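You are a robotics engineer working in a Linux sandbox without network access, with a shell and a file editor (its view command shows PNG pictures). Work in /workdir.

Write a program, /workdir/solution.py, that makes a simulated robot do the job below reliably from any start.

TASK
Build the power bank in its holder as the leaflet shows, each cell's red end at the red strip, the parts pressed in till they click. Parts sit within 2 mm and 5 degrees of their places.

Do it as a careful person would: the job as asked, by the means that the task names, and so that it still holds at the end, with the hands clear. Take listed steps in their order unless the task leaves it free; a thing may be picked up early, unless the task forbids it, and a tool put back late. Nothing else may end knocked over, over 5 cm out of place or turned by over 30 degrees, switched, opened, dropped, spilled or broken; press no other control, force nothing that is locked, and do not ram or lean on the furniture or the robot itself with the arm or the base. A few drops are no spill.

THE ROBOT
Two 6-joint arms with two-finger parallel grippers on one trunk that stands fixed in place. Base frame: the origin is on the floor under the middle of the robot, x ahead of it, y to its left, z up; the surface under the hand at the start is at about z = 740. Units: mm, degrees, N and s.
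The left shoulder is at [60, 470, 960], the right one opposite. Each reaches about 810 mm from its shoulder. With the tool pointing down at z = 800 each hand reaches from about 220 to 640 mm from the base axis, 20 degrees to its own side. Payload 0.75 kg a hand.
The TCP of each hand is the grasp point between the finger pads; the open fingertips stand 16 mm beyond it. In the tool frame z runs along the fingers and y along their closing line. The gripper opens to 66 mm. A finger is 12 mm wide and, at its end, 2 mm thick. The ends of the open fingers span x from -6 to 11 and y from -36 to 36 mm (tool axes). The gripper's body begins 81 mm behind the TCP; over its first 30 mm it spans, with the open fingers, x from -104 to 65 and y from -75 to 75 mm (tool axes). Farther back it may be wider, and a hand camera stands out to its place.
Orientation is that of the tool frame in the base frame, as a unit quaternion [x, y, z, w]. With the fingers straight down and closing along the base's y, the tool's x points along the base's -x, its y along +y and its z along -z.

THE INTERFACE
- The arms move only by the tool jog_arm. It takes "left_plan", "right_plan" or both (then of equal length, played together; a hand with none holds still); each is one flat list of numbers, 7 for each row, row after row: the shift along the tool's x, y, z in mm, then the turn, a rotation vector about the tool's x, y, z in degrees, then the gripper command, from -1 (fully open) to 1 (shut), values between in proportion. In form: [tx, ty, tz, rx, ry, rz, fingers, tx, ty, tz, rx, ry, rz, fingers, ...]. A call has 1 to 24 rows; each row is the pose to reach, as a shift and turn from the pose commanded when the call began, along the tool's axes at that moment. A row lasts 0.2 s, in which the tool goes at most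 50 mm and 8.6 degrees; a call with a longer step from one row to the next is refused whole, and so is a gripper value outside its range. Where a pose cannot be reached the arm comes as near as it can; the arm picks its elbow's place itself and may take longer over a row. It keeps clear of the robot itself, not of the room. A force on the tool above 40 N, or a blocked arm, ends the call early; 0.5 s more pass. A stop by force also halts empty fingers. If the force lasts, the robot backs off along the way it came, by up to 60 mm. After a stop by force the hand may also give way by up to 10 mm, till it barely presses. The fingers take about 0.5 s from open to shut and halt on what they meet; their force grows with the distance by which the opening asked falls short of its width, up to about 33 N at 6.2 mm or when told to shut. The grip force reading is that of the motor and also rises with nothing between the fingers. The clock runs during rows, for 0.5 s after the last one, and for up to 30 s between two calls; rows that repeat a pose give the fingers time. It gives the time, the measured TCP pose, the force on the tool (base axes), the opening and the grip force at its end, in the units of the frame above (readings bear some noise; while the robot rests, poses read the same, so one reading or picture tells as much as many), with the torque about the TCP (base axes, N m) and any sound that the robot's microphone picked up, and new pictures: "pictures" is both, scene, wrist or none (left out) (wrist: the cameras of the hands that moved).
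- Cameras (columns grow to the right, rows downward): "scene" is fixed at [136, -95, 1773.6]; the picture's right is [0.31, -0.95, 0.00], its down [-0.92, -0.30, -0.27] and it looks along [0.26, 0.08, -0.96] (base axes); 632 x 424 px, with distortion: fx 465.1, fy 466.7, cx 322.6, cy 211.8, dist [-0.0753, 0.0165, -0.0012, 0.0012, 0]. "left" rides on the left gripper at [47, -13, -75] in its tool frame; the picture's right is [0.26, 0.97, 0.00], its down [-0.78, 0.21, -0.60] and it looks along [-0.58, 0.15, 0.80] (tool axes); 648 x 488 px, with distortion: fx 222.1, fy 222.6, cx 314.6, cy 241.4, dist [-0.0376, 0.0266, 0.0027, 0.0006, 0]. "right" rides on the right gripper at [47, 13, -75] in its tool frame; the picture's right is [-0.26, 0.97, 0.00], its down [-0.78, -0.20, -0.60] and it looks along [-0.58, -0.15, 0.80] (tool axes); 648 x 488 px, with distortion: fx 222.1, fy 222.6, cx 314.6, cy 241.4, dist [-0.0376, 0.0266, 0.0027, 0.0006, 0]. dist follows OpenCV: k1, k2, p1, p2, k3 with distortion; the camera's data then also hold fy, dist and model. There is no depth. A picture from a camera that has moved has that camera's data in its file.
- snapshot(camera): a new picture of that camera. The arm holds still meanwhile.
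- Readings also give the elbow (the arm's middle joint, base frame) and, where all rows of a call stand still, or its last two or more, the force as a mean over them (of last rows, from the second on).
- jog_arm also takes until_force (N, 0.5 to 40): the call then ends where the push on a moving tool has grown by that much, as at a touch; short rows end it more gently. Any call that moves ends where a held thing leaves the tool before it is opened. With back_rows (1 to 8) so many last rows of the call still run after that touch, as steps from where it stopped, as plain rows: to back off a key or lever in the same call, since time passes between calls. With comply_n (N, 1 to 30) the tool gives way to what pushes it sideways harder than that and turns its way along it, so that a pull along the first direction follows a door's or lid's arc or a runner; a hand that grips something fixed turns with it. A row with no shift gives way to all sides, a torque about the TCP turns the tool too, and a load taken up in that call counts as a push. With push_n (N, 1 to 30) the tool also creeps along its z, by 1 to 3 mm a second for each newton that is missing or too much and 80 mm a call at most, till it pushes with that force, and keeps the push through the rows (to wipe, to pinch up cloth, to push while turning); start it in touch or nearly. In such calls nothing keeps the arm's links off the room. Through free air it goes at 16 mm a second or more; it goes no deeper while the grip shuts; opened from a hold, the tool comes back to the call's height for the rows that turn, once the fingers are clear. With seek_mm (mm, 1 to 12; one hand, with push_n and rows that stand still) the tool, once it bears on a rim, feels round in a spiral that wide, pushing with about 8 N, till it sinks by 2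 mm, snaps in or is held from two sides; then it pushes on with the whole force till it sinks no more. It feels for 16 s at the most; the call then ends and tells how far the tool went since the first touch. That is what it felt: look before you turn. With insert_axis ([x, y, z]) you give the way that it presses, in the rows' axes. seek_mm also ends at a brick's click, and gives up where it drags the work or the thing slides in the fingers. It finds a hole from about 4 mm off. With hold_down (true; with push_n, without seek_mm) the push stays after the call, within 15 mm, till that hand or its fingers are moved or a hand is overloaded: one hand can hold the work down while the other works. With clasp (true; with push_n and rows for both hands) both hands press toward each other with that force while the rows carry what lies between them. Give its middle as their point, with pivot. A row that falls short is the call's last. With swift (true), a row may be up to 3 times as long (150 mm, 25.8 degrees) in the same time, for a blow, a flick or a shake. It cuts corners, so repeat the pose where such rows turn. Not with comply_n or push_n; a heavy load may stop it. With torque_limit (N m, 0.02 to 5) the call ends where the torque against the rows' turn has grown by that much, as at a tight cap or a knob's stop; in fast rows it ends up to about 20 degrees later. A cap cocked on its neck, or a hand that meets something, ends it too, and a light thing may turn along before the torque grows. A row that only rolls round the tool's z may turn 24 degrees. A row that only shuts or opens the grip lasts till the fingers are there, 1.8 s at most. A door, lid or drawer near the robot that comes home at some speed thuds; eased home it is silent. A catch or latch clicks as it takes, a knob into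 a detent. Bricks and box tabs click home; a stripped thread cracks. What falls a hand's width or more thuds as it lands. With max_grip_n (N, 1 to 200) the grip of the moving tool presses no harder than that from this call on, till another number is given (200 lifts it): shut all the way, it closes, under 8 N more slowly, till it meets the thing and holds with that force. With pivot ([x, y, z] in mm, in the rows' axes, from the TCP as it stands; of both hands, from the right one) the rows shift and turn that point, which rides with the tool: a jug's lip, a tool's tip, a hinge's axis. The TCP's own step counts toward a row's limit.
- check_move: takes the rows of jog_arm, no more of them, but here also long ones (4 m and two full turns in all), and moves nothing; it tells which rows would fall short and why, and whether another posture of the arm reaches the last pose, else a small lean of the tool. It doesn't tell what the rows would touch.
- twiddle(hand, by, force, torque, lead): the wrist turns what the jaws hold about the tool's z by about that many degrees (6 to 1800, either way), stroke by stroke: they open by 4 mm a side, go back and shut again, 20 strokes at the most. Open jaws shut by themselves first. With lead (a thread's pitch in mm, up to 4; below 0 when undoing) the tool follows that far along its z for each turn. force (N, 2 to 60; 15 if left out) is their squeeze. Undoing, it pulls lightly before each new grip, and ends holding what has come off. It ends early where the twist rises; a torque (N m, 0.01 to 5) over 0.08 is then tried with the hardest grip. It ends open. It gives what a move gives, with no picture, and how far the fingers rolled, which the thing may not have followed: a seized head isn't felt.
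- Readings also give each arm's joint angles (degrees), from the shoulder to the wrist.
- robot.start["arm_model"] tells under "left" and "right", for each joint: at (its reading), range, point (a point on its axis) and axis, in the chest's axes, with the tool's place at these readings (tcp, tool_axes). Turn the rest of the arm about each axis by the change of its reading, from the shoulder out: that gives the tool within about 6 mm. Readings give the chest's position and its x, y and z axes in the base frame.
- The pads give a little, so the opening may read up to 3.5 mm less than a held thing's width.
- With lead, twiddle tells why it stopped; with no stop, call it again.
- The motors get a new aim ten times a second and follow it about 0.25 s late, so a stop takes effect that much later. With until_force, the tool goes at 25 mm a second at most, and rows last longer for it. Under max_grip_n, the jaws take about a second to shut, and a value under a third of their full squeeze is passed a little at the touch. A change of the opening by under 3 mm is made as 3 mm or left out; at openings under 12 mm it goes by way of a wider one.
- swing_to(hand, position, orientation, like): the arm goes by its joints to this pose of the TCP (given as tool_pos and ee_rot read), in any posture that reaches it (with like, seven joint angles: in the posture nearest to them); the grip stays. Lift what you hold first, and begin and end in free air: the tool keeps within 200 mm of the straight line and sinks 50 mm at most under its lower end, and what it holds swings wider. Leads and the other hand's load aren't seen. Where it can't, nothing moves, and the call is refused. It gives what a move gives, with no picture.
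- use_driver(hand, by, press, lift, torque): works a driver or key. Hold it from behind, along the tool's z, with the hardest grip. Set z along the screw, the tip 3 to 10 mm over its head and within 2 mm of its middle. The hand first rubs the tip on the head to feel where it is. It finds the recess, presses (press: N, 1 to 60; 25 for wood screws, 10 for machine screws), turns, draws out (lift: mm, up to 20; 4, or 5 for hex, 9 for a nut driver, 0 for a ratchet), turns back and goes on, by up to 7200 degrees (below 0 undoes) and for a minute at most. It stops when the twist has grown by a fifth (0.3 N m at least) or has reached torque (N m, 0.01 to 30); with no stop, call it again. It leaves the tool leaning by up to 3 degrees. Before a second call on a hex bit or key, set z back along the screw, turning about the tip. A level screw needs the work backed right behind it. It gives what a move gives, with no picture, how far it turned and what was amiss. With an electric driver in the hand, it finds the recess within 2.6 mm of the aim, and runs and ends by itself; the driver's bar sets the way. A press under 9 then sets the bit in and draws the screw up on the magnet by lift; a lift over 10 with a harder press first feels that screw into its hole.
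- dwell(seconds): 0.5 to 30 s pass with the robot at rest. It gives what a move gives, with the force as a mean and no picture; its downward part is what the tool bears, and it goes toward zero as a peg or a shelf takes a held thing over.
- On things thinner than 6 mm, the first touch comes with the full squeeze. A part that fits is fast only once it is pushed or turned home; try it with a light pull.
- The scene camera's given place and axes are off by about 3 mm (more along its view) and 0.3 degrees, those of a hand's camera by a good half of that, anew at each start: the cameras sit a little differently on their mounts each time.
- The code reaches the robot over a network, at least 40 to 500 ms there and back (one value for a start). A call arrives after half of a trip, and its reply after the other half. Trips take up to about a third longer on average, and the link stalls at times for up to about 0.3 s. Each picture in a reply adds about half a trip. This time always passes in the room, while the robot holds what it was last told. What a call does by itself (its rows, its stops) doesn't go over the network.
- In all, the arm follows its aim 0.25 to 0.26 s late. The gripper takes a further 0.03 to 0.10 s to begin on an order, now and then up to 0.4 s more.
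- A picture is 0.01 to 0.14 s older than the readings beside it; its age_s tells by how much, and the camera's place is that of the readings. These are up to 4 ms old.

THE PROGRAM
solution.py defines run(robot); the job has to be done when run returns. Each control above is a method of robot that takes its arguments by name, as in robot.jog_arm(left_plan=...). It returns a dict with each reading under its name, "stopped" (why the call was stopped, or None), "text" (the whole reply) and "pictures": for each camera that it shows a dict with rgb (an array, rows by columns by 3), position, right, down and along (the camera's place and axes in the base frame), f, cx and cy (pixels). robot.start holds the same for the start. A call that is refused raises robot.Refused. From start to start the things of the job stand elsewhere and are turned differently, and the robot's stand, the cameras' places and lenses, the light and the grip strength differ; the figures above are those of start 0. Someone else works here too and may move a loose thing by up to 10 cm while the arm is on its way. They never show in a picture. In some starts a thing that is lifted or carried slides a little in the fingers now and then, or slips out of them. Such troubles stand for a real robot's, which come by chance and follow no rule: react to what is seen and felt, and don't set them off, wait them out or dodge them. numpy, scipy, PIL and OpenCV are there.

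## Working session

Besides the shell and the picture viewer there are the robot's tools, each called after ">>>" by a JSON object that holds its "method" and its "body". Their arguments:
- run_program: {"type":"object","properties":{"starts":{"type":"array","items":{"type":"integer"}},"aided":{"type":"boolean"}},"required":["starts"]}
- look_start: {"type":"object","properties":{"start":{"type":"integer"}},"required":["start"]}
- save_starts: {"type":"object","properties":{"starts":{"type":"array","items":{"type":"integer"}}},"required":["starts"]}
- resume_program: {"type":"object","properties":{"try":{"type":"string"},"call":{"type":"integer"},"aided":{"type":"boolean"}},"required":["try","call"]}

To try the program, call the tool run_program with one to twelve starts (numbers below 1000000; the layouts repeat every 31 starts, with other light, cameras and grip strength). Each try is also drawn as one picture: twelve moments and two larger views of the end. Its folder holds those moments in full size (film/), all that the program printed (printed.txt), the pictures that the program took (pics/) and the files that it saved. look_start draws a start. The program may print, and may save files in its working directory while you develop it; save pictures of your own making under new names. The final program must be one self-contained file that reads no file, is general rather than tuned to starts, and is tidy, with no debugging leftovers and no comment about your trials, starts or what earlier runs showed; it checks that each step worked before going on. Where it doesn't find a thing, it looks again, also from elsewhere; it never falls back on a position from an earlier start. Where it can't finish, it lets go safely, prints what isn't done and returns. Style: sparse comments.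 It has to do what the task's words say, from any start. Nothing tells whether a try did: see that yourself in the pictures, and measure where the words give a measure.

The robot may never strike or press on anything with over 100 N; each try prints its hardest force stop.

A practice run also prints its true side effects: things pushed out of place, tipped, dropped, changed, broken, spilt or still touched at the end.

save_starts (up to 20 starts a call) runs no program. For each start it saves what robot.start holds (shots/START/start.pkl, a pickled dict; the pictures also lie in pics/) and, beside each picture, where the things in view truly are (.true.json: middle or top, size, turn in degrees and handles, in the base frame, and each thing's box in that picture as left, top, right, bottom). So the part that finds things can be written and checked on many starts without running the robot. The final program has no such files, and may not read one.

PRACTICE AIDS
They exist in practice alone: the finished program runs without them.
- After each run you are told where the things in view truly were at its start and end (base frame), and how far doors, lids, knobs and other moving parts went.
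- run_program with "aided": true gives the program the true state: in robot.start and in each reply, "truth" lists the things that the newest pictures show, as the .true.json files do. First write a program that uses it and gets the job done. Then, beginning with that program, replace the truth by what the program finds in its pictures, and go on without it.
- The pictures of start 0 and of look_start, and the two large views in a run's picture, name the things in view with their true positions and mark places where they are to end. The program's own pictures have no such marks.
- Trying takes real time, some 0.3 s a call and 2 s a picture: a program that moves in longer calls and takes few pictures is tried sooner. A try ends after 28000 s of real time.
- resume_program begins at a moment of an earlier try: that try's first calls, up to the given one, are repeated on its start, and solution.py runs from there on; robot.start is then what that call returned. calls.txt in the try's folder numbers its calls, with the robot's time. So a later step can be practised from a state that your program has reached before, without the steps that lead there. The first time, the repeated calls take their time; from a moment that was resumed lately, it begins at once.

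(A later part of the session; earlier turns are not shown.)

```bash
cd /workdir && cat src/f_bench.py src/g_plan.py
```

```text
# ---------------------------------------------------------------- the bench: what is where, and moving about

PARK = np.array([0, -10, 115, 0, 65, 0.0])
DOWN = np.diag([-1.0, 1, -1])
BEHIND = Shape([Solid([(x + 0.4 * z, y, z) for x in (215, 400) for y in (-600, 900) for z in (0, 300)], PALE, True)], 400)
STANCES = np.array([turn(Z * swing) @ turn(-Y * tilt) @ DOWN @ turn(Z * roll)
                    for swing in (0, -30, 30, -60, 60) for tilt in range(0, 55, 9) for roll in range(0, 360, 15)])
BESIDE = Shape([box(-300, 215, 530, 900, 0, 90, PALE, True)], 400)


def strain(q):
    """How awkward a posture is; endless where the joints do not allow it."""
    waist, shoulder, elbow, forearm, wrist, roll = np.moveaxis(q, -1, 0)
    reach = UPPER * np.sin(np.radians(shoulder + KINK)) + FORE * np.sin(np.radians(shoulder + elbow))
    from_trunk = np.hypot(60 + reach * np.cos(np.radians(waist)), 470 - reach * np.abs(np.sin(np.radians(waist))))
    excesses = (58 - elbow) / 12, (42 - elbow) / 3, (28 - wrist) / 8, (shoulder - 62) / 4, (abs(roll) - 158) / 8, abs(forearm) / 70, (240 - from_trunk) / 12
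    return np.where(((q > LOWEST) & (q < HIGHEST)).all(-1) & (from_trunk > 200), (np.maximum(excesses, 0) ** 2).sum(0), np.inf)


def pointed(arm, tip, tilt, roll=0.0, swing=0.0):
    """The tool with its tips at a point, leaning away from the shoulder."""
    R = turn(Z * (heading(np.asarray(tip) - arm.shoulder) + swing)) @ turn(-Y * tilt) @ DOWN @ turn(Z * (roll + swing))
    return pose(tip - R @ TIP, R)


def lowest(bodies):
    return min(apply(b.T, b.shape.points)[:, 2].min() for b in bodies)


class Bench:
    def __init__(self, robot):
        self.robot, self.arms = robot, [Arm(robot, 'left'), Arm(robot, 'right')]
        self.holder, self.shell = (Body(SHAPES[name], flat(520, 0, TABLE, 0)) for name in ('holder', 'shell'))
        self.parts, self.stands, self.sightings, self.witness = [], [], [], None

    def other(self, arm):
        return self.arms[arm is self.arms[0]]

    def named(self, name):
        return next((p for p in self.parts if p.name == name), None)

    def things(self, but=None):
        return [self.holder, self.shell] + [p for p in self.parts if p is not but and all(p is not arm.held for arm in self.arms)]

    def landmarks(self, part=None):
        """The things to steer by at the holder, first the one that takes a part."""
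        marks = [self.shell, self.holder] + [p for p in self.parts if p.seated]
        return sorted(marks, key=lambda b: not (part and part.name in SOCKETS and b.shape is SHAPES['charger']))

    def obstacles(self, but=None):
        return self.things(but) + self.stands + [Body(BEHIND, self.holder.T), Body(BESIDE, self.holder.T)]

    def loaded(self, arm, T):
        return hand(T, max(arm.opening, arm.grip)) + ([Body(arm.held.shape, T @ arm.hold)] if arm.held else [])

    def way(self, arm, q):
        """A joint path to q that arches over what is in between."""
        around = self.obstacles() + self.loaded(self.other(arm), self.other(arm).tool)

        def room(posture):
            bodies = self.loaded(arm, arm.tool_at(posture))
            return min(clearance(bodies, around, 20), lowest(bodies) - TABLE - 14)
        ends = room(arm.q) - 2, room(q) - 2
        far, angle = gap(arm.tool, arm.tool_at(q))
        u = np.linspace(0, 1, int(max(far / 30, angle / 6, np.abs(q - arm.q).max() / 6)) + 4)[1:]
        u = (u + u * u * (3 - 2 * u)) / 2
        need = np.minimum(18, np.minimum(ends[0] + 2 * far * u, ends[1] + 2 * far * (1 - u)))
        best = None
        for lift, fold in ((0, 0), (3, 0), (6, 0), (10, 4), (15, 10), (22, 20), (32, 30)):
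            path = arm.q + np.outer(u, q - arm.q) + np.outer(np.sin(np.pi * u).clip(0) ** 0.7, (0, -lift - fold / 2, fold, 0, 0, 0))
            worst = min(room(p) - n for p, n in zip(path, need))
            if best is None or worst > best[0]:
                best = worst, path
            if worst >= 0:
                break
        return best[1]

    def travel(self, arm, goal, pictures='none'):
        q = arm.joints_for(goal) if np.ndim(goal) == 2 else goal
        if not np.isfinite(strain(q)):
            raise Setback('a pose is out of reach')
        if norm(arm.tool_at(q)[:3, 3] - arm.tool[:3, 3]) > 90:
            arm.local = np.eye(4)
        return move({arm: self.way(arm, q)}, pictures, wait=2)

    def park(self, arm):
        self.witness = None
        q = np.r_[PARK[:5], np.clip(arm.q[5], -150, 150)]
        if np.abs(q - arm.q).max() > 5:
            self.travel(arm, q)

    def viewpoint(self, arm, target, distance, direction, busy=()):
        """The cost and the posture at which the camera sees a point clear of the fingers, looking about along a direction."""
        R = np.tile(turn(Z * heading(target - arm.shoulder)) @ STANCES, (3, 1, 1))
        rays, farther = R @ arm.mount[:3, :3] @ unit(np.array([0, -0.4, 1])), np.repeat([0, 20, 45], len(STANCES))
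        T = np.tile(np.eye(4), (len(R), 1, 1))
        T[:, :3, :3], T[:, :3, 3] = R, target - rays * (distance + farther)[:, None] - R @ arm.mount[:3, 3]
        q, around = arm.joints_for(T), self.obstacles()
        cost = strain(q) + (norm(rays - unit(direction)) / 0.25) ** 2 + np.abs(q - arm.q).max(1) / 100 + farther / 20
        outline = np.vstack([apply(b.T, b.shape.points) for b in hand(np.eye(4), arm.grip)])
        cost[(T[:, 2, :3] @ outline.T).min(1) + T[:, 2, 3] < TABLE + 22] = np.inf
        for k in np.argsort(cost)[:200]:
            bodies = hand(T[k], arm.grip)
            if np.isfinite(cost[k]) and clearance(bodies, around, 11) > 10 and clearance(bodies, busy, 26) > 25:
                return cost[k], q[k]
        return np.inf, None

    def view(self, arm):
        other = self.other(arm)
        if arm.side not in arm.reply.get('pictures', {}) or arm.reply['t'] < other.reply['t']:
            reply = self.robot.snapshot(camera=arm.side)
            arm.reply = dict(arm.reply, t=max(arm.reply['t'], other.reply['t']), pictures=reply['pictures'])
            for listener in self.arms:
                listener.listen(reply)
        hands = hand(arm.tool, arm.opening)[:2] + hand(other.tool, other.opening)
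        view = View(arm.reply['pictures'][arm.side], arm.camera_at(arm.q), arm.gain, hands)
        arm.gain, view.arm, view.q = view.gain, arm, arm.q
        return view

    def look(self, target, distance, direction=-Z, arms=None):
        """A view of a point, taken by the arm that does it best."""
        arms = arms or [arm for arm in self.arms if not arm.held]
        options = [(*self.viewpoint(arm, np.array(target, float), distance, direction), arm) for arm in arms]
        _, q, arm = min(options, key=lambda option: option[0] + 2 * (option[2].q[1] < 0))
        if q is None:
            raise Setback('no posture gives a view')
        self.park(self.other(arm))
        self.travel(arm, q, 'wrist')
        return self.view(arm)

    def scene(self, fitted):
        """All things, with only the given ones fitted."""
        for arm in self.arms:
            if arm.held:
                arm.held.T = arm.tool @ arm.hold
        bodies = [self.holder, self.shell] + self.parts
        for body in bodies:
            body.fitted = body in fitted
        return bodies

    # ------------------------------------------------------------ calibration

    def find_mount(self, arm):
        """Finds the camera's place on the hand from the outlines of the fingers."""
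        views = []
        for arm.grip in (24, 45, OPEN):
            send({arm: [arm.aim] * 3}, 'wrist')
            views.append(View(arm.reply['pictures'][arm.side], arm.mount, fingers=hand(np.eye(4), arm.opening, True)[:2]))
        Fit([(view, []) for view in views], [freedom(views, arm.mount[:3, 3], 2, 0.2)], (12, 5, 3))
        arm.mount = views[0].T

    def find_holder(self):
        for arm, y in itertools.product(self.arms, (0, 120, -120)):
            view = self.look((490, y, TABLE), 290, arms=[arm])
            view.cover([])
            kind = KINDS['holder']
            places = candidates(kind, kind.lies, [view], [], lambda p: norm(p[:, :2] - (500, 0)) < 300, 3)
            if self.sight(arm, [flat(*T[:2, 3], TABLE, heading(T[:3, 0])) for T in places]):
                self.holder.T = view.T @ self.sightings[0][2]
                self.holder.T = flat(*self.holder.T[:2, 3], TABLE, heading(self.holder.T[:3, 0]))
                return self.calibrate()
        raise GiveUp('the holder was not found')

    def sight(self, arm, guesses=None):
        """Fits the holder in the arm's picture, to learn from it where the arm truly is."""
        view, place, fits = self.view(arm), self.holder.T, []
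        starts = {mover: mover.T for mover in [view] + view.fingers}
        size, reaches = ((2.5, 0.8), (12, 5, 3)) if guesses is None else ((10, 3), (30, 12, 6, 3))
        for T in [place] if guesses is None else [G @ pose(Y * bays * 22) for G in guesses for bays in range(-2, 3)]:
            self.holder.T = self.shell.T = T
            fit = Fit([(view, self.scene([self.holder, self.shell]))],
                      [freedom(list(starts), arm.tip, *size), freedom([self.shell], self.shell.middle, (0.4, 0.4, 0), (0, 0, 0.2))], reaches)
            if share(self.holder) > 0.5 and self.holder.support + self.shell.support > 300:
                fits.append((share(self.holder) + share(self.shell), self.sighting(fit, view)))
            for mover, start in starts.items():
                mover.T = start
        self.holder.T = self.shell.T = place
        if fits:
            self.sightings.append(max(fits, key=lambda fit: fit[0])[1])
        return bool(fits)

    def sighting(self, fit, view):
        doubt = fit.doubt(view, self.holder.middle) + np.diag([0.3] * 3 + [0.15] * 3) ** 2
        return view.arm, view.q, inv(view.T) @ self.holder.T, np.linalg.inv(np.linalg.cholesky(doubt))

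    def sight_afar(self, views):
        """Carries the calibration farther out by way of the trays and the lid."""
        for name in ('long tray', 'short tray', 'lid'):
            self.seek(name, views)
        for part in self.parts:
            part.T = flat(*part.T[:2, 3], TABLE if part.shape in TRAYS else part.T[2, 3], heading(part.T[:3, 0]))
        bodies = self.scene(self.things())
        freedoms = [freedom([view] + view.fingers, view.T[:3, 3], 4, 1) for view in views]
        for view, free in zip(views, freedoms):
            Fit([(view, bodies)], [free], (14, 6))
        freedoms += [freedom([p], p.middle, (5, 5, 3 * (p.shape not in TRAYS)), (0, 0, 2)) for p in self.parts]
        fit, before = Fit([(view, bodies) for view in views], freedoms, (7, 5, 3), 400), self.holder.T
        self.sightings += [self.sighting(fit, view) for view in views]
        self.calibrate()
        for mover in self.parts + views + [finger for view in views for finger in view.fingers]:
            mover.T = self.holder.T @ inv(before) @ mover.T

    def calibrate(self):
        """Adjusts the arms' errors and the holder's place to all sightings of the holder."""
        count, start = len(ERROR_SIZES), self.holder.T
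        groups = [[np.array(column) for column in zip(*(s[1:] for s in self.sightings if s[0] is arm))] for arm in self.arms]

        def holder_at(x):
            return start @ flat(30 * x[-3], 30 * x[-2], 0, 5 * x[-1])

        def misses(x):
            found = [x]
            for k, (arm, group) in enumerate(zip(self.arms, groups)):
                if group:
                    q, relative, weight = group
                    E = arm.camera_at(q, x[k * count:(k + 1) * count] * ERROR_SIZES) @ relative @ inv(holder_at(x))
                    miss = np.c_[apply(E, self.holder.middle) - self.holder.middle, turn_of(E)]
                    found.append((weight @ miss[..., None]).ravel())
            return np.concatenate(found)
        x = np.r_[np.concatenate([arm.error / ERROR_SIZES for arm in self.arms]), 0, 0, 0]
        for _ in range(3):
            r = misses(x)
            J = np.array([(misses(x + 1e-3 * d) - r) / 1e-3 for d in np.eye(len(x))]).T
            w = np.where(np.arange(len(r)) < len(x), 1, (1 + (r / 4) ** 2) ** -0.25)
            x = x - np.linalg.lstsq(J * w[:, None], r * w, rcond=None)[0]
        for k, arm in enumerate(self.arms):
            arm.error = x[k * count:(k + 1) * count] * ERROR_SIZES
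        self.holder.T = self.shell.T = holder_at(x)

    def tour(self, arm):
        """Looks at the holder in several postures."""
        self.park(self.other(arm))
        stops = (-150, 0, 130), (-90, 30, 90), (-30, -30, 110), (30, 25, 90), (90, -30, 80), (150, 10, 100)
        for roll, swing, height in stops[::1 if arm.q[5] < 0 else -1]:
            tip = self.holder.middle + Z * (height - 15) - unit(self.holder.middle - arm.shoulder) * (1, 1, 0) * (20 + 60 * (abs(roll) < 60))
            options = np.array([arm.joints_for(pointed(arm, tip, tilt, roll, swing * s)) for tilt in range(10, 55, 5) for s in (1, 0.5, 0)])
            cost = strain(options) + np.arange(len(options)) * 0.1 + np.arange(len(options)) % 3
            if np.isfinite(cost.min()):
                self.travel(arm, options[cost.argmin()], 'wrist')
                if self.sight(arm, [self.holder.T] if sum(s[0] is arm for s in self.sightings) < 3 else None):
                    self.calibrate()

    # ------------------------------------------------------------ keeping track of the loose things

    def region(self, name):
        """Where on the table a kind of thing is looked for; the neighbour's kit and the leaflet lie beyond."""
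        x, y = self.holder.T[:2, 3]
        return lambda p: (p[:, 0] > 240) & (p[:, 0] < x + 210) & (p[:, 1] > y - 470) & (p[:, 1] < y + (540 if name == 'cell' else 345))

    def take_stock(self, views):
        """Checks the known things against the views and looks in them for the missing ones."""
        for part in [p for p in self.things()[2:] if not p.seated]:
            others, T = self.things(part), part.T
            for view in views:
                view.cover(others)
            if part.kind.marks.agreement(T[None], views)[1][0] > 0.5:
                refine(part, views, others, 2)
                if part.score < 0.35:
                    self.parts.remove(part)
        for name in list(KINDS)[1:]:
            self.seek(name, views)

    def seek(self, name, views):
        kind, (tray, rack) = KINDS[name], RACKS.get(name, (None, None))
        while wanted := kind.count - sum(p.name == name for p in self.parts):
            found = search(name, views, self.things(), None, hints=[p.T @ rack for p in self.parts if p.name == tray])
            count = len(self.parts)
            for part in found or search(name, views, self.things(), self.region(name), wanted, kind.lies[:2]):
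                others = [b for b in self.things() if b.shape not in TRAYS]
                if len(self.parts) < count + wanted and min(clearance([part], others, 1) + 5, *(b.distance(part.middle[None], 1) for b in others)) > 0:
                    self.parts.append(part)
            if len(self.parts) == count:
                return

    def examine(self, part):
        """Looks closely at a part, from several sides where its top has to be told; false if it is not there."""
        kind, others, middle = part.kind, self.things(part), part.middle
        facing = part.T[:3, 1] * np.sign(part.T[0, 1]) * kind.thin
        view = self.look(middle, 105 + part.shape.radius / 2, facing - Z)
        found = search(part.name, [view], others, lambda p: norm((p - middle)[:, :2]) < 25 + part.shape.radius / 2, hints=[part.T])
        if found and 'strip' in part.name:  # its contacts look alike
            found = search(part.name, [view], others, None, hints=[found[0].T @ pose(X * shift) for shift in (0, -22, 22, -44, 44)])
        if not found:
            return False
        part.T = found[0].T
        if kind.small:
            level = min((z for z in levels_of(others) if borne(part.middle[None, :2], others, z)[0]), key=lambda z: abs(z - part.foot), default=part.foot)
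            part.T = lowered(part, view, level)
            if part.name != 'button':
                self.find_top(part, view, level)
        return True

    def find_top(self, part, view, level):
        """Tells by looks from several sides which way round a block lies."""
        kind, others, yaw = part.kind, self.things(part), heading(max(part.T[:2, :3].T, key=norm))
        ways = [Part(part.name, flat(0, 0, 0, yaw + quarter) @ lie) for lie in kind.lies for quarter in range(0, 360, 90)]
        ways = [w for k, w in enumerate(ways) if all(gap(kind.likes(v.T, w.T), w.T)[1] > 5 for v in ways[:k])]
        totals, faced = np.zeros(len(ways)), []
        while True:
            for way in ways:
                way.T = shifted(way.T, part.middle - way.middle)
                way.T = lowered(way, view, level)
                refine(way, [view], others, 1.5, (8, 4, 3))
            totals += [way.score - 0.1 * (way.T[2, 2] < -0.5) for way in ways]
            order = np.argsort(-totals)
            part.T = ways[order[0]].T
            if len(faced) > 3 or faced and totals[order[0]] - totals[order[1]] > 0.25:
                return
            sides = [ways[k].T[:3, 2] * (1, 1, 0) for k in order] + [X, Y, -X, -Y]
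            faced.append(next(unit(s) for s in sides if norm(s) > 0.5 and all(unit(s) @ f < 0.7 for f in faced)))
            view = self.look(part.middle, 105, -faced[-1] - Z)
            view.cover(others)
            refine(part, [view], others, 3, (16, 6, 3))

    def look_round(self, point):
        self.take_stock([self.look(point, 190, np.r_[slant, -1]) for slant in ((0.5, 0.3), (0, -0.3))])

    def survey(self, slant=(0, 0)):
        views = []
        for arm, (x, y) in itertools.product(self.arms, ((110, 40), (90, 230), (-120, 260), (-140, 40))):
            with contextlib.suppress(Setback):
                views.append(self.look(self.holder.T[:3, 3] + (x, y * arm.sign, 0), 230, np.r_[slant, -1], None if arm.held else [arm]))
        return views


# ---------------------------------------------------------------- planning how a part gets to its place

LEG = 6.0
LEANS = np.array([0, -5, 5, -10, 10, -16, 16])


class Step:
    """One arm with one grip, and the pose of the part at which it is taken or left."""

    def __init__(self, what, arm, grip, width, T, lean=0, taker=None):
        self.what, self.arm, self.grip, self.width, self.T, self.lean, self.taker = what, arm, grip, width, T, lean, taker


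def nosed(T, angle):
    """A pose with its far end tipped down."""
    return turned(T, Y * angle, T[:3, 3])


def leaned(tools, angle):
    """Tool poses tipped sideways about their tips."""
    tips = apply(tools, TIP)
    R = Rotation.from_rotvec(unit(np.cross(Z, tools[..., :3, 1])).reshape(-1, 3) * angle, degrees=True).as_matrix()
    T = tools.copy()
    T[..., :3, :3] = R.reshape(tools.shape[:-2] + (3, 3)) @ tools[..., :3, :3]
    T[..., :3, 3] = tips - T[..., :3, :3] @ TIP
    return T


class Planner:
    """Finds the cheapest chain of grips, with rests on the lid and handovers in the air, from a part to its place."""

    def __init__(self, bench, part, seat):
        self.bench, self.part, kind = bench, part, part.kind
        self.grips, self.widths, own = kind.grips, kind.widths, kind.costs
        self.bearer = next((arm for arm in bench.arms if arm.held is part), None)
        if self.bearer:
            self.grips, self.widths, own = np.r_[self.grips, [inv(self.bearer.hold)]], np.r_[self.widths, self.bearer.width], np.r_[own, 0]
        lid = bench.named('lid')
        yaws = range(0, 360, 20)
        rests = [resting(part.shape, lid.T @ flat(0, y, 0, yaw) @ rest, lid.T[2, 3] + 13) for y in (-30, 15, 55) for rest in kind.rests
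                 for yaw in (yaws[:1] if part.name == 'button' and rest[2, 2] > 0.5 else yaws)
                 if part.name != 'cell' or abs(np.sin(np.radians(yaw))) < 0.7]
        self.poses = np.array([part.T, nosed(seat, kind.nose / 2)] + rests)[:, None] @ part.symmetries
        floors = np.array([part.foot, TABLE] + [lid.T[2, 3] + 13] * len(rests))
        self.cost = np.stack([self.effort(arm, self.poses[:, :, None] @ self.grips, floors[:, None, None]) for arm in bench.arms], 2)
        firsts = np.array([np.stack([self.effort(arm, leaned(self.poses[0, :, None] @ self.grips, lean), part.foot) for arm in bench.arms], 1) +
                           abs(lean) / 2.5 for lean in LEANS])
        self.cost[0], self.leans = firsts.min(0), LEANS[firsts.argmin(0)]
        self.cost[1] = 2 * self.cost[1] + np.abs(apply(self.grips, TIP)[:, 0]) / 8 + 12 * (np.abs(apply(self.grips, TIP)[:, 0]) > 18) * (part.name == 'cell')
        self.cost += own
        self.checked, self.hop = set(), np.full((2, len(own), len(own)), np.inf)
        if kind.shape.radius > 30:
            self.airs = np.array([flat(x, y, 850, yaw) for x in (370, 430) for y in (-70, 0, 70) for yaw in range(0, 360, 30)])
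            self.air = np.array([self.effort(arm, self.airs[:, None] @ self.grips, TABLE) for arm in bench.arms])
            normals = np.array([turn(Y * a) @ X for a in range(-40, 41, 8)])
            spans = np.array([np.vstack([apply(b.T, b.shape.points) for b in hand(g, 20)]) for g in self.grips]) @ normals.T
            apart = (spans.min(1)[:, None] - spans.max(1)).max(2)
            hop = (self.air[0][:, :, None] + self.air[1][:, None]).min(0) + np.where(np.maximum(apart, apart.T) > 10, LEG, np.inf)
            self.hop = np.array([hop, hop.T])

    def effort(self, arm, tools, floor):
        """The cost of each pose of the tool, as far as that can be told without looking at the things around it."""
        up = tools[..., 2, :]
        tips = np.min([up[..., :3] @ (x, 0, 16) for x in (-2.2, 7.7)], 0) + up[..., 3] - np.abs(up[..., 1]) * (self.widths / 2 + 6)
        palm = (up[..., :3] @ PALM.points.T).min(-1) + up[..., 3]
        ok = (tips > floor + 0.7) & (palm > TABLE + 16) & (up[..., 2] < -0.5)
        T, cost = tools[ok], np.full(ok.shape, np.inf)
        tilt = np.degrees(np.arccos(-T[:, 2, 2].clip(-1, 1)))
        slant = np.degrees(np.arccos(T[:, 2, :3] @ unit(arm.mount[:3, 3] - TIP)))
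        cost[ok] = np.maximum(strain(arm.joints_for(T)), strain(arm.joints_for(shifted(T, Z * 15)))) + \
            (tilt / 36) ** 2 + (slant / 55) ** 2 + (T[:, 2, 1] / 0.25) ** 2 + np.maximum(TABLE + 30 - palm[ok], 0) / 8
        return cost

    def fits(self, k, s, a, g):
        """Checks a grip against the things around a pose and adds the cost of a tight fit; false if that is news."""
        if (k, s, a, g) in self.checked:
            return True
        T, around = leaned(self.poses[k, s] @ self.grips[g], self.leans[s, a, g] * (k == 0)), self.bench.obstacles(self.part)
        if k == 1:
            drop = drop_for(self.bench, self.part, T, self.widths[g])
            extra = np.inf if drop is None else drop / (4 if self.part.name == 'cell' else 1)
        else:
            bodies = [hand(shifted(T, Z * up), self.widths[g] + 9) for up in (0, 12)]
            room = min(min(clearance(b[:2], around), clearance(b[2:], around, 10) - 4) for b in bodies)
            extra = np.inf if room < 0.5 else (6 - room) ** 2 / 6
        self.checked.add((k, s, a, g))
        self.cost[k, s, a, g] += extra
        return extra < 0.3

    def plan(self):
        """The steps to the part's place, or None."""
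        while True:
            cost = self.cost.min(1)
            holding = [cost[1]]
            for _ in range(3):
                lying = (cost[2:] + holding[-1]).min((1, 2), initial=np.inf)
                rested = (cost[2:] + lying[:, None, None] + LEG).min(0, initial=np.inf)
                holding.append(np.minimum.reduce([cost[1], rested, (self.hop + holding[-1][::-1, None]).min(2)]))
            steps, uses = [], []

            def use(what, k, a, g):
                s = self.cost[k, :, a, g].argmin()
                uses.append((k, s, a, g))
                steps.append(Step(what, self.bench.arms[a], self.grips[g], self.widths[g], self.poses[k, s], self.leans[s, a, g] * (k == 0)))

            def take(k, then):
                a, g = np.unravel_index((cost[k] + then).argmin(), then.shape)
                use('pick', k, a, g)
                return a, g
            a, g = (self.bench.arms.index(self.bearer), len(self.grips) - 1) if self.bearer else take(0, holding[-1])
            if not np.isfinite(holding[-1][a, g] + (0 if self.bearer else cost[0, a, g])):
                return None
            for then in holding[-2::-1]:
                rested = cost[2:, a, g] + (cost[2:] + then).min((1, 2), initial=np.inf) + LEG
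                passed = self.hop[a, g] + then[1 - a]
                if cost[1, a, g] <= min(rested.min(initial=np.inf), passed.min()):
                    break
                if rested.min(initial=np.inf) < passed.min():
                    use('rest', rested.argmin() + 2, a, g)
                    a, g = take(rested.argmin() + 2, then)
                else:
                    h = passed.argmin()
                    T = self.airs[(self.air[a, :, g] + self.air[1 - a, :, h]).argmin()]
                    taker = Step('take', self.bench.arms[1 - a], self.grips[h], self.widths[h], T)
                    steps.append(Step('pass', self.bench.arms[a], self.grips[g], self.widths[g], T, taker=taker))
                    a, g = 1 - a, h
            use('seat', 1, a, g)
            if all([self.fits(*u) for u in uses]):
                return steps


def drop_for(bench, part, T, width, more=0):
    """How far above its place a part has to be let go for the fingers to have room."""
    around = bench.obstacles(part)
    for drop in np.arange(0, part.kind.drop + more + 0.1, 1.0):
        bodies = hand(shifted(T, Z * drop), width + 2)
        if clearance(bodies[:2], around, 2) > 0.3 and clearance(bodies[2:], around) > 4:
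            return drop
    return None
```

```bash
cd /workdir && cat src/h_hands.py
```

```text
# ---------------------------------------------------------------- taking and leaving parts

FORCES = (10, 18, 25, 31, 37)
DITHERS = np.array([(0, 0, 0), (0, 0, 0), (0.7, 0, 0), (-0.7, 0, 0), (0, 0.7, 0), (0, -0.7, 0), (0, 0, 0)])


def hover(arm, T, height):
    """Joint angles above a pose, drawn in toward the shoulder where the arm would be too straight."""
    inward = unit((arm.shoulder - T[:3, 3]) * (1, 1, 0))
    q = arm.joints_for(np.array([shifted(T, Z * height + inward * d) for d in range(0, 60, 3)]))
    return q[(strain(q) + np.arange(len(q)) * 0.5).argmin()]


def glide(arm, T, pictures='none', step=5, free=True):
    return move({arm: arm.line(T, step)}, pictures, free)


def rise(arm, height, pictures='none'):
    """Straight up out of the work, then on to a height."""
    path = np.vstack([arm.line(shifted(arm.tool, Z * min(height, 18)), 5), hover(arm, arm.tool, height)])
    return move({arm: path}, pictures, free=False)


def settle_at(arm, T, within=0.6, tries=3):
    for _ in range(tries):
        if norm(arm.tip - apply(T, TIP)) > within:
            move({arm: arm.joints_for(T)})


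def squeeze(arm, grip, pictures='none'):
    arm.grip = grip
    return send({arm: [arm.aim] * 3}, pictures)


def let_go(arm, room=8):
    part = arm.held
    part.T, arm.held = arm.tool @ arm.hold, None
    squeeze(arm, arm.width + room)


def in_hand(bench, arm, loose):
    """How a held part may shift; its own hand sees a thin one only edge-on, and cannot tell."""
    axes, loose = arm.tool[:3, :3].T, 0.05 if arm.held.kind.thin and not bench.witness else loose
    return freedom([arm.held], arm.tip, axes * [[1.5 * loose], [0.2], [1.5 * loose]], axes * [[0.7], [3 * loose], [0.7]])


def gripped(arm):
    return max(arm.width - 4, 0.35) < arm.opening < arm.width + 2.5


def check_grip(arm):
    if not gripped(arm):
        raise Setback(f'the {arm.held.name} is not in the fingers as it should be')


def views_for(bench, arm):
    """The hand's view and that of the other hand if it watches, with the freedom of the latter."""
    views = [bench.view(a) for a in (arm, bench.witness) if a]
    return views, [freedom([v], arm.tip, 0.4, 0.15) for v in views[1:]]


def find_hold(bench, arm, loose=1.0):
    """Fits the held part in the pictures."""
    check_grip(arm)
    (views, freedoms), part = views_for(bench, arm), arm.held
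    for size, reaches in ((loose, (10 * len(views), 5, 3)), (3, (30, 10, 5, 3))):
        bodies = bench.scene([part])
        Fit([(view, bodies) for view in views], [in_hand(bench, arm, size)] + freedoms, reaches)
        if share(part) > 0.35:
            arm.hold = inv(arm.tool) @ part.T
            return
    raise Setback(f'the {part.name} is not seen in the fingers')


def take_bearing(bench, arm, marks, size=1.0):
    """Fits the given things and the held part in the pictures, and corrects the arm's pose by them."""
    (views, freedoms), held = views_for(bench, arm), [arm.held] if arm.held else []
    view, camera, places, bodies = views[0], views[0].T, [b.T for b in marks], bench.scene(marks + held)
    freedoms += [freedom([view] + view.fingers + held, arm.tip, size, size / 3)] + [in_hand(bench, arm, 0.4) for _ in held]
    freedoms += [freedom([b], b.middle, 0.5 if b is bench.holder else 0.25, (0, 0, 0.3)) for b in marks[1:]]
    Fit([(v, bodies) for v in views], freedoms, (20, 8, 3) if size > 2 else (9, 5, 3))
    for body, T in zip(marks, places):
        body.T = T
    if sum(b.support for b in marks) < max(100, 0.25 * sum(b.seen for b in marks)):
        return False
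    if held and share(arm.held) > 0.3:
        arm.hold = inv(view.T @ inv(camera) @ arm.tool) @ arm.held.T
    arm.local = view.T @ inv(camera) @ arm.local
    return True


def post_witness(bench, arm, place, marks):
    """Sends the other hand to watch a long part from the side as it goes in."""
    other, target = bench.other(arm), place[:3, 3] + Z * 15
    away = unit((target - other.shoulder) * (1, 1, 0))
    across = unit(np.cross(place[:3, 0], Z))
    busy = bench.loaded(arm, arm.tool) + bench.loaded(arm, place @ inv(arm.hold))
    _, q = bench.viewpoint(other, target, 200, across * np.sign(across @ away) + 0.4 * away - Z * 1.1, busy)
    if q is not None:
        bench.travel(other, q, 'wrist')
        if take_bearing(bench, other, marks, 3):
            bench.witness = other


def pick(bench, part, step, giver=None):
    arm, views = step.arm, []
    part.T = part.kind.likes(giver.tool @ giver.hold if giver else part.T, step.T)
    others, goal = bench.things(part), leaned(part.T @ step.grip, step.lean)
    up = -goal[:3, 2] if giver else Z
    aside = goal[:3, :2] @ (-22, -24 * arm.sign) * (1, 1, 0)
    arm.grip = min(step.width + 24, OPEN)
    bench.travel(arm, hover(arm, shifted(goal, aside), 42), 'wrist')
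    for size, height in ((4, 18), (1.5, 5)):
        views.append(bench.view(arm))
        views[-1].cover(others)
        refine(part, views, others, size, (20, 8, 3) if size > 2 else (10, 5, 3), True)
        goal = leaned(part.T @ step.grip, step.lean)
        if part.score < 0.4 or not np.isfinite(strain(arm.joints_for(goal))):
            raise Setback(f'the {part.name} is not where it was')
        arm.grip = step.width + 9
        glide(arm, shifted(goal, up * height), 'wrist' if size > 2 else 'none')
    settle_at(arm, shifted(goal, up * height), 1.2, 1)
    deep = shifted(goal, -Z) if giver else goal
    glide(arm, deep, step=3)
    settle_at(arm, deep, 0.9, 2)
    off = inv(arm.tool) @ goal
    off = shifted(turned(np.eye(4), Y * turn_of(off), TIP), (apply(off, TIP) - TIP) * (1, 0, 1))
    arm.held, arm.hold, arm.width = part, off @ inv(step.grip), step.width
    squeeze(arm, 0)
    check_grip(arm)
    if giver:
        let_go(giver, 14)
        glide(giver, giver.tool @ pose(-Z * 45), step=10, free=False)
        bench.park(giver)
    rise(arm, 5 if giver else 35, 'wrist')
    find_hold(bench, arm)


def hand_over(bench, part, step):
    bench.travel(step.arm, step.T @ inv(step.arm.hold))
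    check_grip(step.arm)
    pick(bench, part, step.taker, step.arm)


def rest(bench, part, step):
    """Puts the held part down on the lid, to take it anew."""
    arm = step.arm
    bench.travel(arm, hover(arm, step.T @ inv(arm.hold), 15), 'wrist')
    check_grip(arm)
    if not take_bearing(bench, arm, [bench.named('lid')], 3):
        bench.parts.remove(bench.named('lid'))
        raise Setback('the lid is not where it was')
    glide(arm, shifted(step.T, Z * 4) @ inv(arm.hold))
    glide(arm, shifted(step.T, -Z * 0.8) @ inv(arm.hold), step=2, free=False)
    let_go(arm, 10)
    part.T = resting(part.shape, part.T, apply(step.T, part.shape.points)[:, 2].min())
    rise(arm, 35)


def set_down(bench, arm):
    """Puts the held part on a free spot of the table, as it is held."""
    part, around = arm.held, bench.obstacles()
    spots = [shifted(turned(arm.tool, Z * yaw, arm.tip), (x, y, 0) - arm.tip)
             for x in range(300, 500, 30) for y in range(-240, 241, 30) for yaw in (0, -30, 30)]
    spots = [shifted(T, Z * (TABLE + 0.5 - lowest(bench.loaded(arm, T)))) for T in spots]
    for T in sorted(spots, key=lambda T: strain(arm.joints_for(T))):
        if clearance(bench.loaded(arm, T), around, 26) > 25:
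            bench.travel(arm, hover(arm, T, 20))
            glide(arm, T, step=3, free=False)
            let_go(arm, 14)
            return rise(arm, 40)
    raise Setback('no spot is free')


def load(arm, forces, pictures='none'):
    """Bears down with the tips, which are in touch, by steps of force till something clicks; then eases off again."""
    start, lead, low = arm.aim, arm.give(arm.q, -Z), 0
    try:
        for force in forces:
            if not arm.clicked:
                send({arm: start + np.outer(np.linspace(low, force, 4)[1:], lead)}, pictures)
                low = force
        if low:
            send({arm: start + np.outer((low / 2, 0), lead)})
    except Setback:
        pass


def pressing(bench, points):
    """The arm that reaches some points best with shut fingers, and its pose at the first of them."""
    def cost(option):
        arm, T = option
        return max(strain(arm.joints_for(shifted(T, p - points[0]))) for p in points) + \
            (angle_between(T[:3, 2], -Z) / 20) ** 2 + 0.5 * (arm.q[1] < 0)
    arm, T = min(((arm, pointed(arm, points[0], tilt)) for arm in bench.arms for tilt in range(0, 52, 4)), key=cost)
    arm.grip = 0
    return arm, T


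def touch(bench, arm, T, marks):
    """Sets the fingers' ends on the surface at the tips of a pose."""
    T = shifted(T, Z * (5 * abs(T[2, 0]) + 2 * abs(T[2, 1])))
    if gap(arm.tool, T)[0] > 35:
        bench.park(bench.other(arm))
        bench.travel(arm, shifted(T, Z * 10), 'wrist')
    else:
        glide(arm, shifted(T, Z * 8), 'wrist')
    if not take_bearing(bench, arm, marks, 2.5):
        raise Setback('the work is not seen')
    glide(arm, shifted(T, Z * 4), step=2)
    settle_at(arm, shifted(T, Z * 4), 0.8)
    glide(arm, shifted(T, -Z * 2), step=2, free=False)
    return T


def press(bench, arm, T, marks):
    """Presses on a part that lies in its place; true if it clicks."""
    arm.clicked = False
    touch(bench, arm, T, marks)
    load(arm, FORCES)
    rise(arm, 20)
    return arm.clicked


def line_up(bench, arm, marks, T):
    """Brings the held part to a pose by what the camera shows."""
    for _ in range(2):
        check_grip(arm)
        take_bearing(bench, arm, marks)
        goal = T @ inv(arm.hold)
        if norm((arm.tip - apply(goal, TIP)) * (1, 1, 0.3)) < 0.8 and gap(arm.tool, goal)[1] < 1:
            return
        glide(arm, goal, step=3)
        settle_at(arm, goal, 0.7, 2)


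def offset_in_touch(bench, arm, marks, place):
    """How far the held part's middle and its ends are from their places; since it touches, it cannot be lower than those."""
    check_grip(arm)
    take_bearing(bench, arm, marks)
    T, shape = arm.tool @ arm.hold, arm.held.shape
    ray = apply(T, shape.middle) - arm.camera_at(arm.q)[:3, 3]
    T = shifted(T, ray / ray[2] * np.clip(place[2, 3] + 0.3 - T[2, 3], 0, 2.5))
    arm.hold = inv(arm.tool) @ T
    points = np.outer((0, -1, 1), X * shape.high[0])
    return apply(T, points) - apply(place, points)


def way_in(part, place, drop, outward):
    """The poses through which a part goes into its place, from just above it."""
    entry = part.kind.entry
    if part.name == 'cell':  # the red end first, and against its strip
        stops = (-3.5, 8, entry + 8), (-3.5, 8, entry + 0.5), (2, 8, entry + 0.5), (2, 4, entry - 5), (0, 2, drop)
        return [shifted(nosed(place, angle), (x, 0, z)) for x, angle, z in stops]
    if 'strip' in part.name:  # down on the ribs, and along them to the wall
        stops = (-1.2, entry + 2.5), (-1.2, entry - 2.5), (2, entry - 3.5), (1.5, entry - 6), (0.5, drop - 1)
        return [shifted(place, (outward * x, 0.7, z)) for x, z in stops]
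    stops = [entry + 2.5, entry - 3] + [drop - 1] * part.kind.thin
    return [shifted(place, Z * z) for z in stops]


def follow(arm, poses, pictures='none'):
    """Takes the held part slowly through poses."""
    tools = [arm.tool] + [T @ inv(arm.hold) for T in poses]
    move({arm: np.vstack([arm.line(B, 2, A) for A, B in zip(tools, tools[1:])])}, pictures, free=False)


def seat(bench, part, step):
    arm, kind, marks, hold = step.arm, part.kind, bench.landmarks(part), step.arm.hold
    bench.travel(arm, hover(arm, step.T @ inv(hold), kind.entry + 22), 'wrist')
    find_hold(bench, arm)
    if not take_bearing(bench, arm, marks, 3):
        raise Setback('the shell is not seen')
    if kind.thin:
        post_witness(bench, arm, step.T, marks)
        find_hold(bench, arm)
    place = nosed(kind.likes(step.T, step.T @ inv(hold) @ arm.hold), -kind.nose / 2)
    drop = drop_for(bench, part, place @ inv(arm.hold), arm.width, 3) if kind.entry > 5 else 0
    if drop is None or not np.isfinite(strain(arm.joints_for(place @ inv(arm.hold)))) or gap(hold, arm.hold)[1] > 12:
        raise Setback(f'the {part.name} has shifted in the fingers')
    way = way_in(part, place, drop, np.sign(place[0, 3] - bench.shell.T[0, 3]))
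    glide(arm, shifted(way[0], Z * 5) @ inv(arm.hold), 'wrist')
    arm.clicked, pressed = False, 0
    for dither in DITHERS:
        line_up(bench, arm, marks, shifted(way[0], dither))
        follow(arm, [shifted(T, dither) for T in way[1:]])
        load(arm, [5] * (part.name != 'cell'))
        off = offset_in_touch(bench, arm, marks, place)
        if arm.clicked or norm(off[0, :2]) < 2 and off[0, 2] < drop + 3 and off[:, 2].max() < max(drop + 5, kind.entry - 4):
            load(arm, FORCES[:1 if kind.thin else None] * (part.name != 'cell'))
            pressed += 1
            if arm.clicked or kind.entry > 5:
                break
        glide(arm, shifted(arm.tool, Z * (kind.entry + 4 - off[:, 2].min())), 'wrist', 3, False)
        if part.name == 'button' and pressed == 3:  # its ends look alike, but only one of them fits
            arm.hold, part.symmetries = arm.hold @ (kind.symmetries[1] if (arm.tool @ arm.hold)[2, 2] > 0 else UPRIGHT), kind.symmetries[::2]
            raise Setback('the button is upside down')
    else:
        part.failures += 1
        raise Setback(f'the {part.name} does not go in')
    let_go(arm, 4 if part.name == 'cell' else 8)
    rise(arm, 20)
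    arm.swing(arm.aim)
    if part.name == 'cell' and not arm.clicked:
        arm.grip = 8
        if not any(press(bench, arm, shifted(arm.tool, place[:3, 3] + (x, 0, 8.1) - arm.tip), marks) for x in (0, -12, 12)):
            raise Setback('the cell does not click')
    rise(arm, 30)
    part.T = place
    if kind.thin:
        confirm(bench, part, marks)
    part.seated = True


def confirm(bench, part, marks):
    """Makes sure by a look that a part which does not click stands in its place."""
    place, across = part.T, part.T[:3, 1]
    view = bench.look(part.middle, 130, across * np.sign(across @ (part.middle - bench.shell.middle)) - 1.2 * Z)
    Fit([(view, bench.scene(marks + [part]))], [freedom([view], part.middle, 3, 1), freedom([part], part.middle, 1.5, 1.5)], (20, 8, 3))
    if share(part) < 0.4 or gap(part.T, place)[0] > 2 or gap(part.T, place)[1] > 6:
        raise Setback(f'the {part.name} is not in its place')
    part.T = place
```

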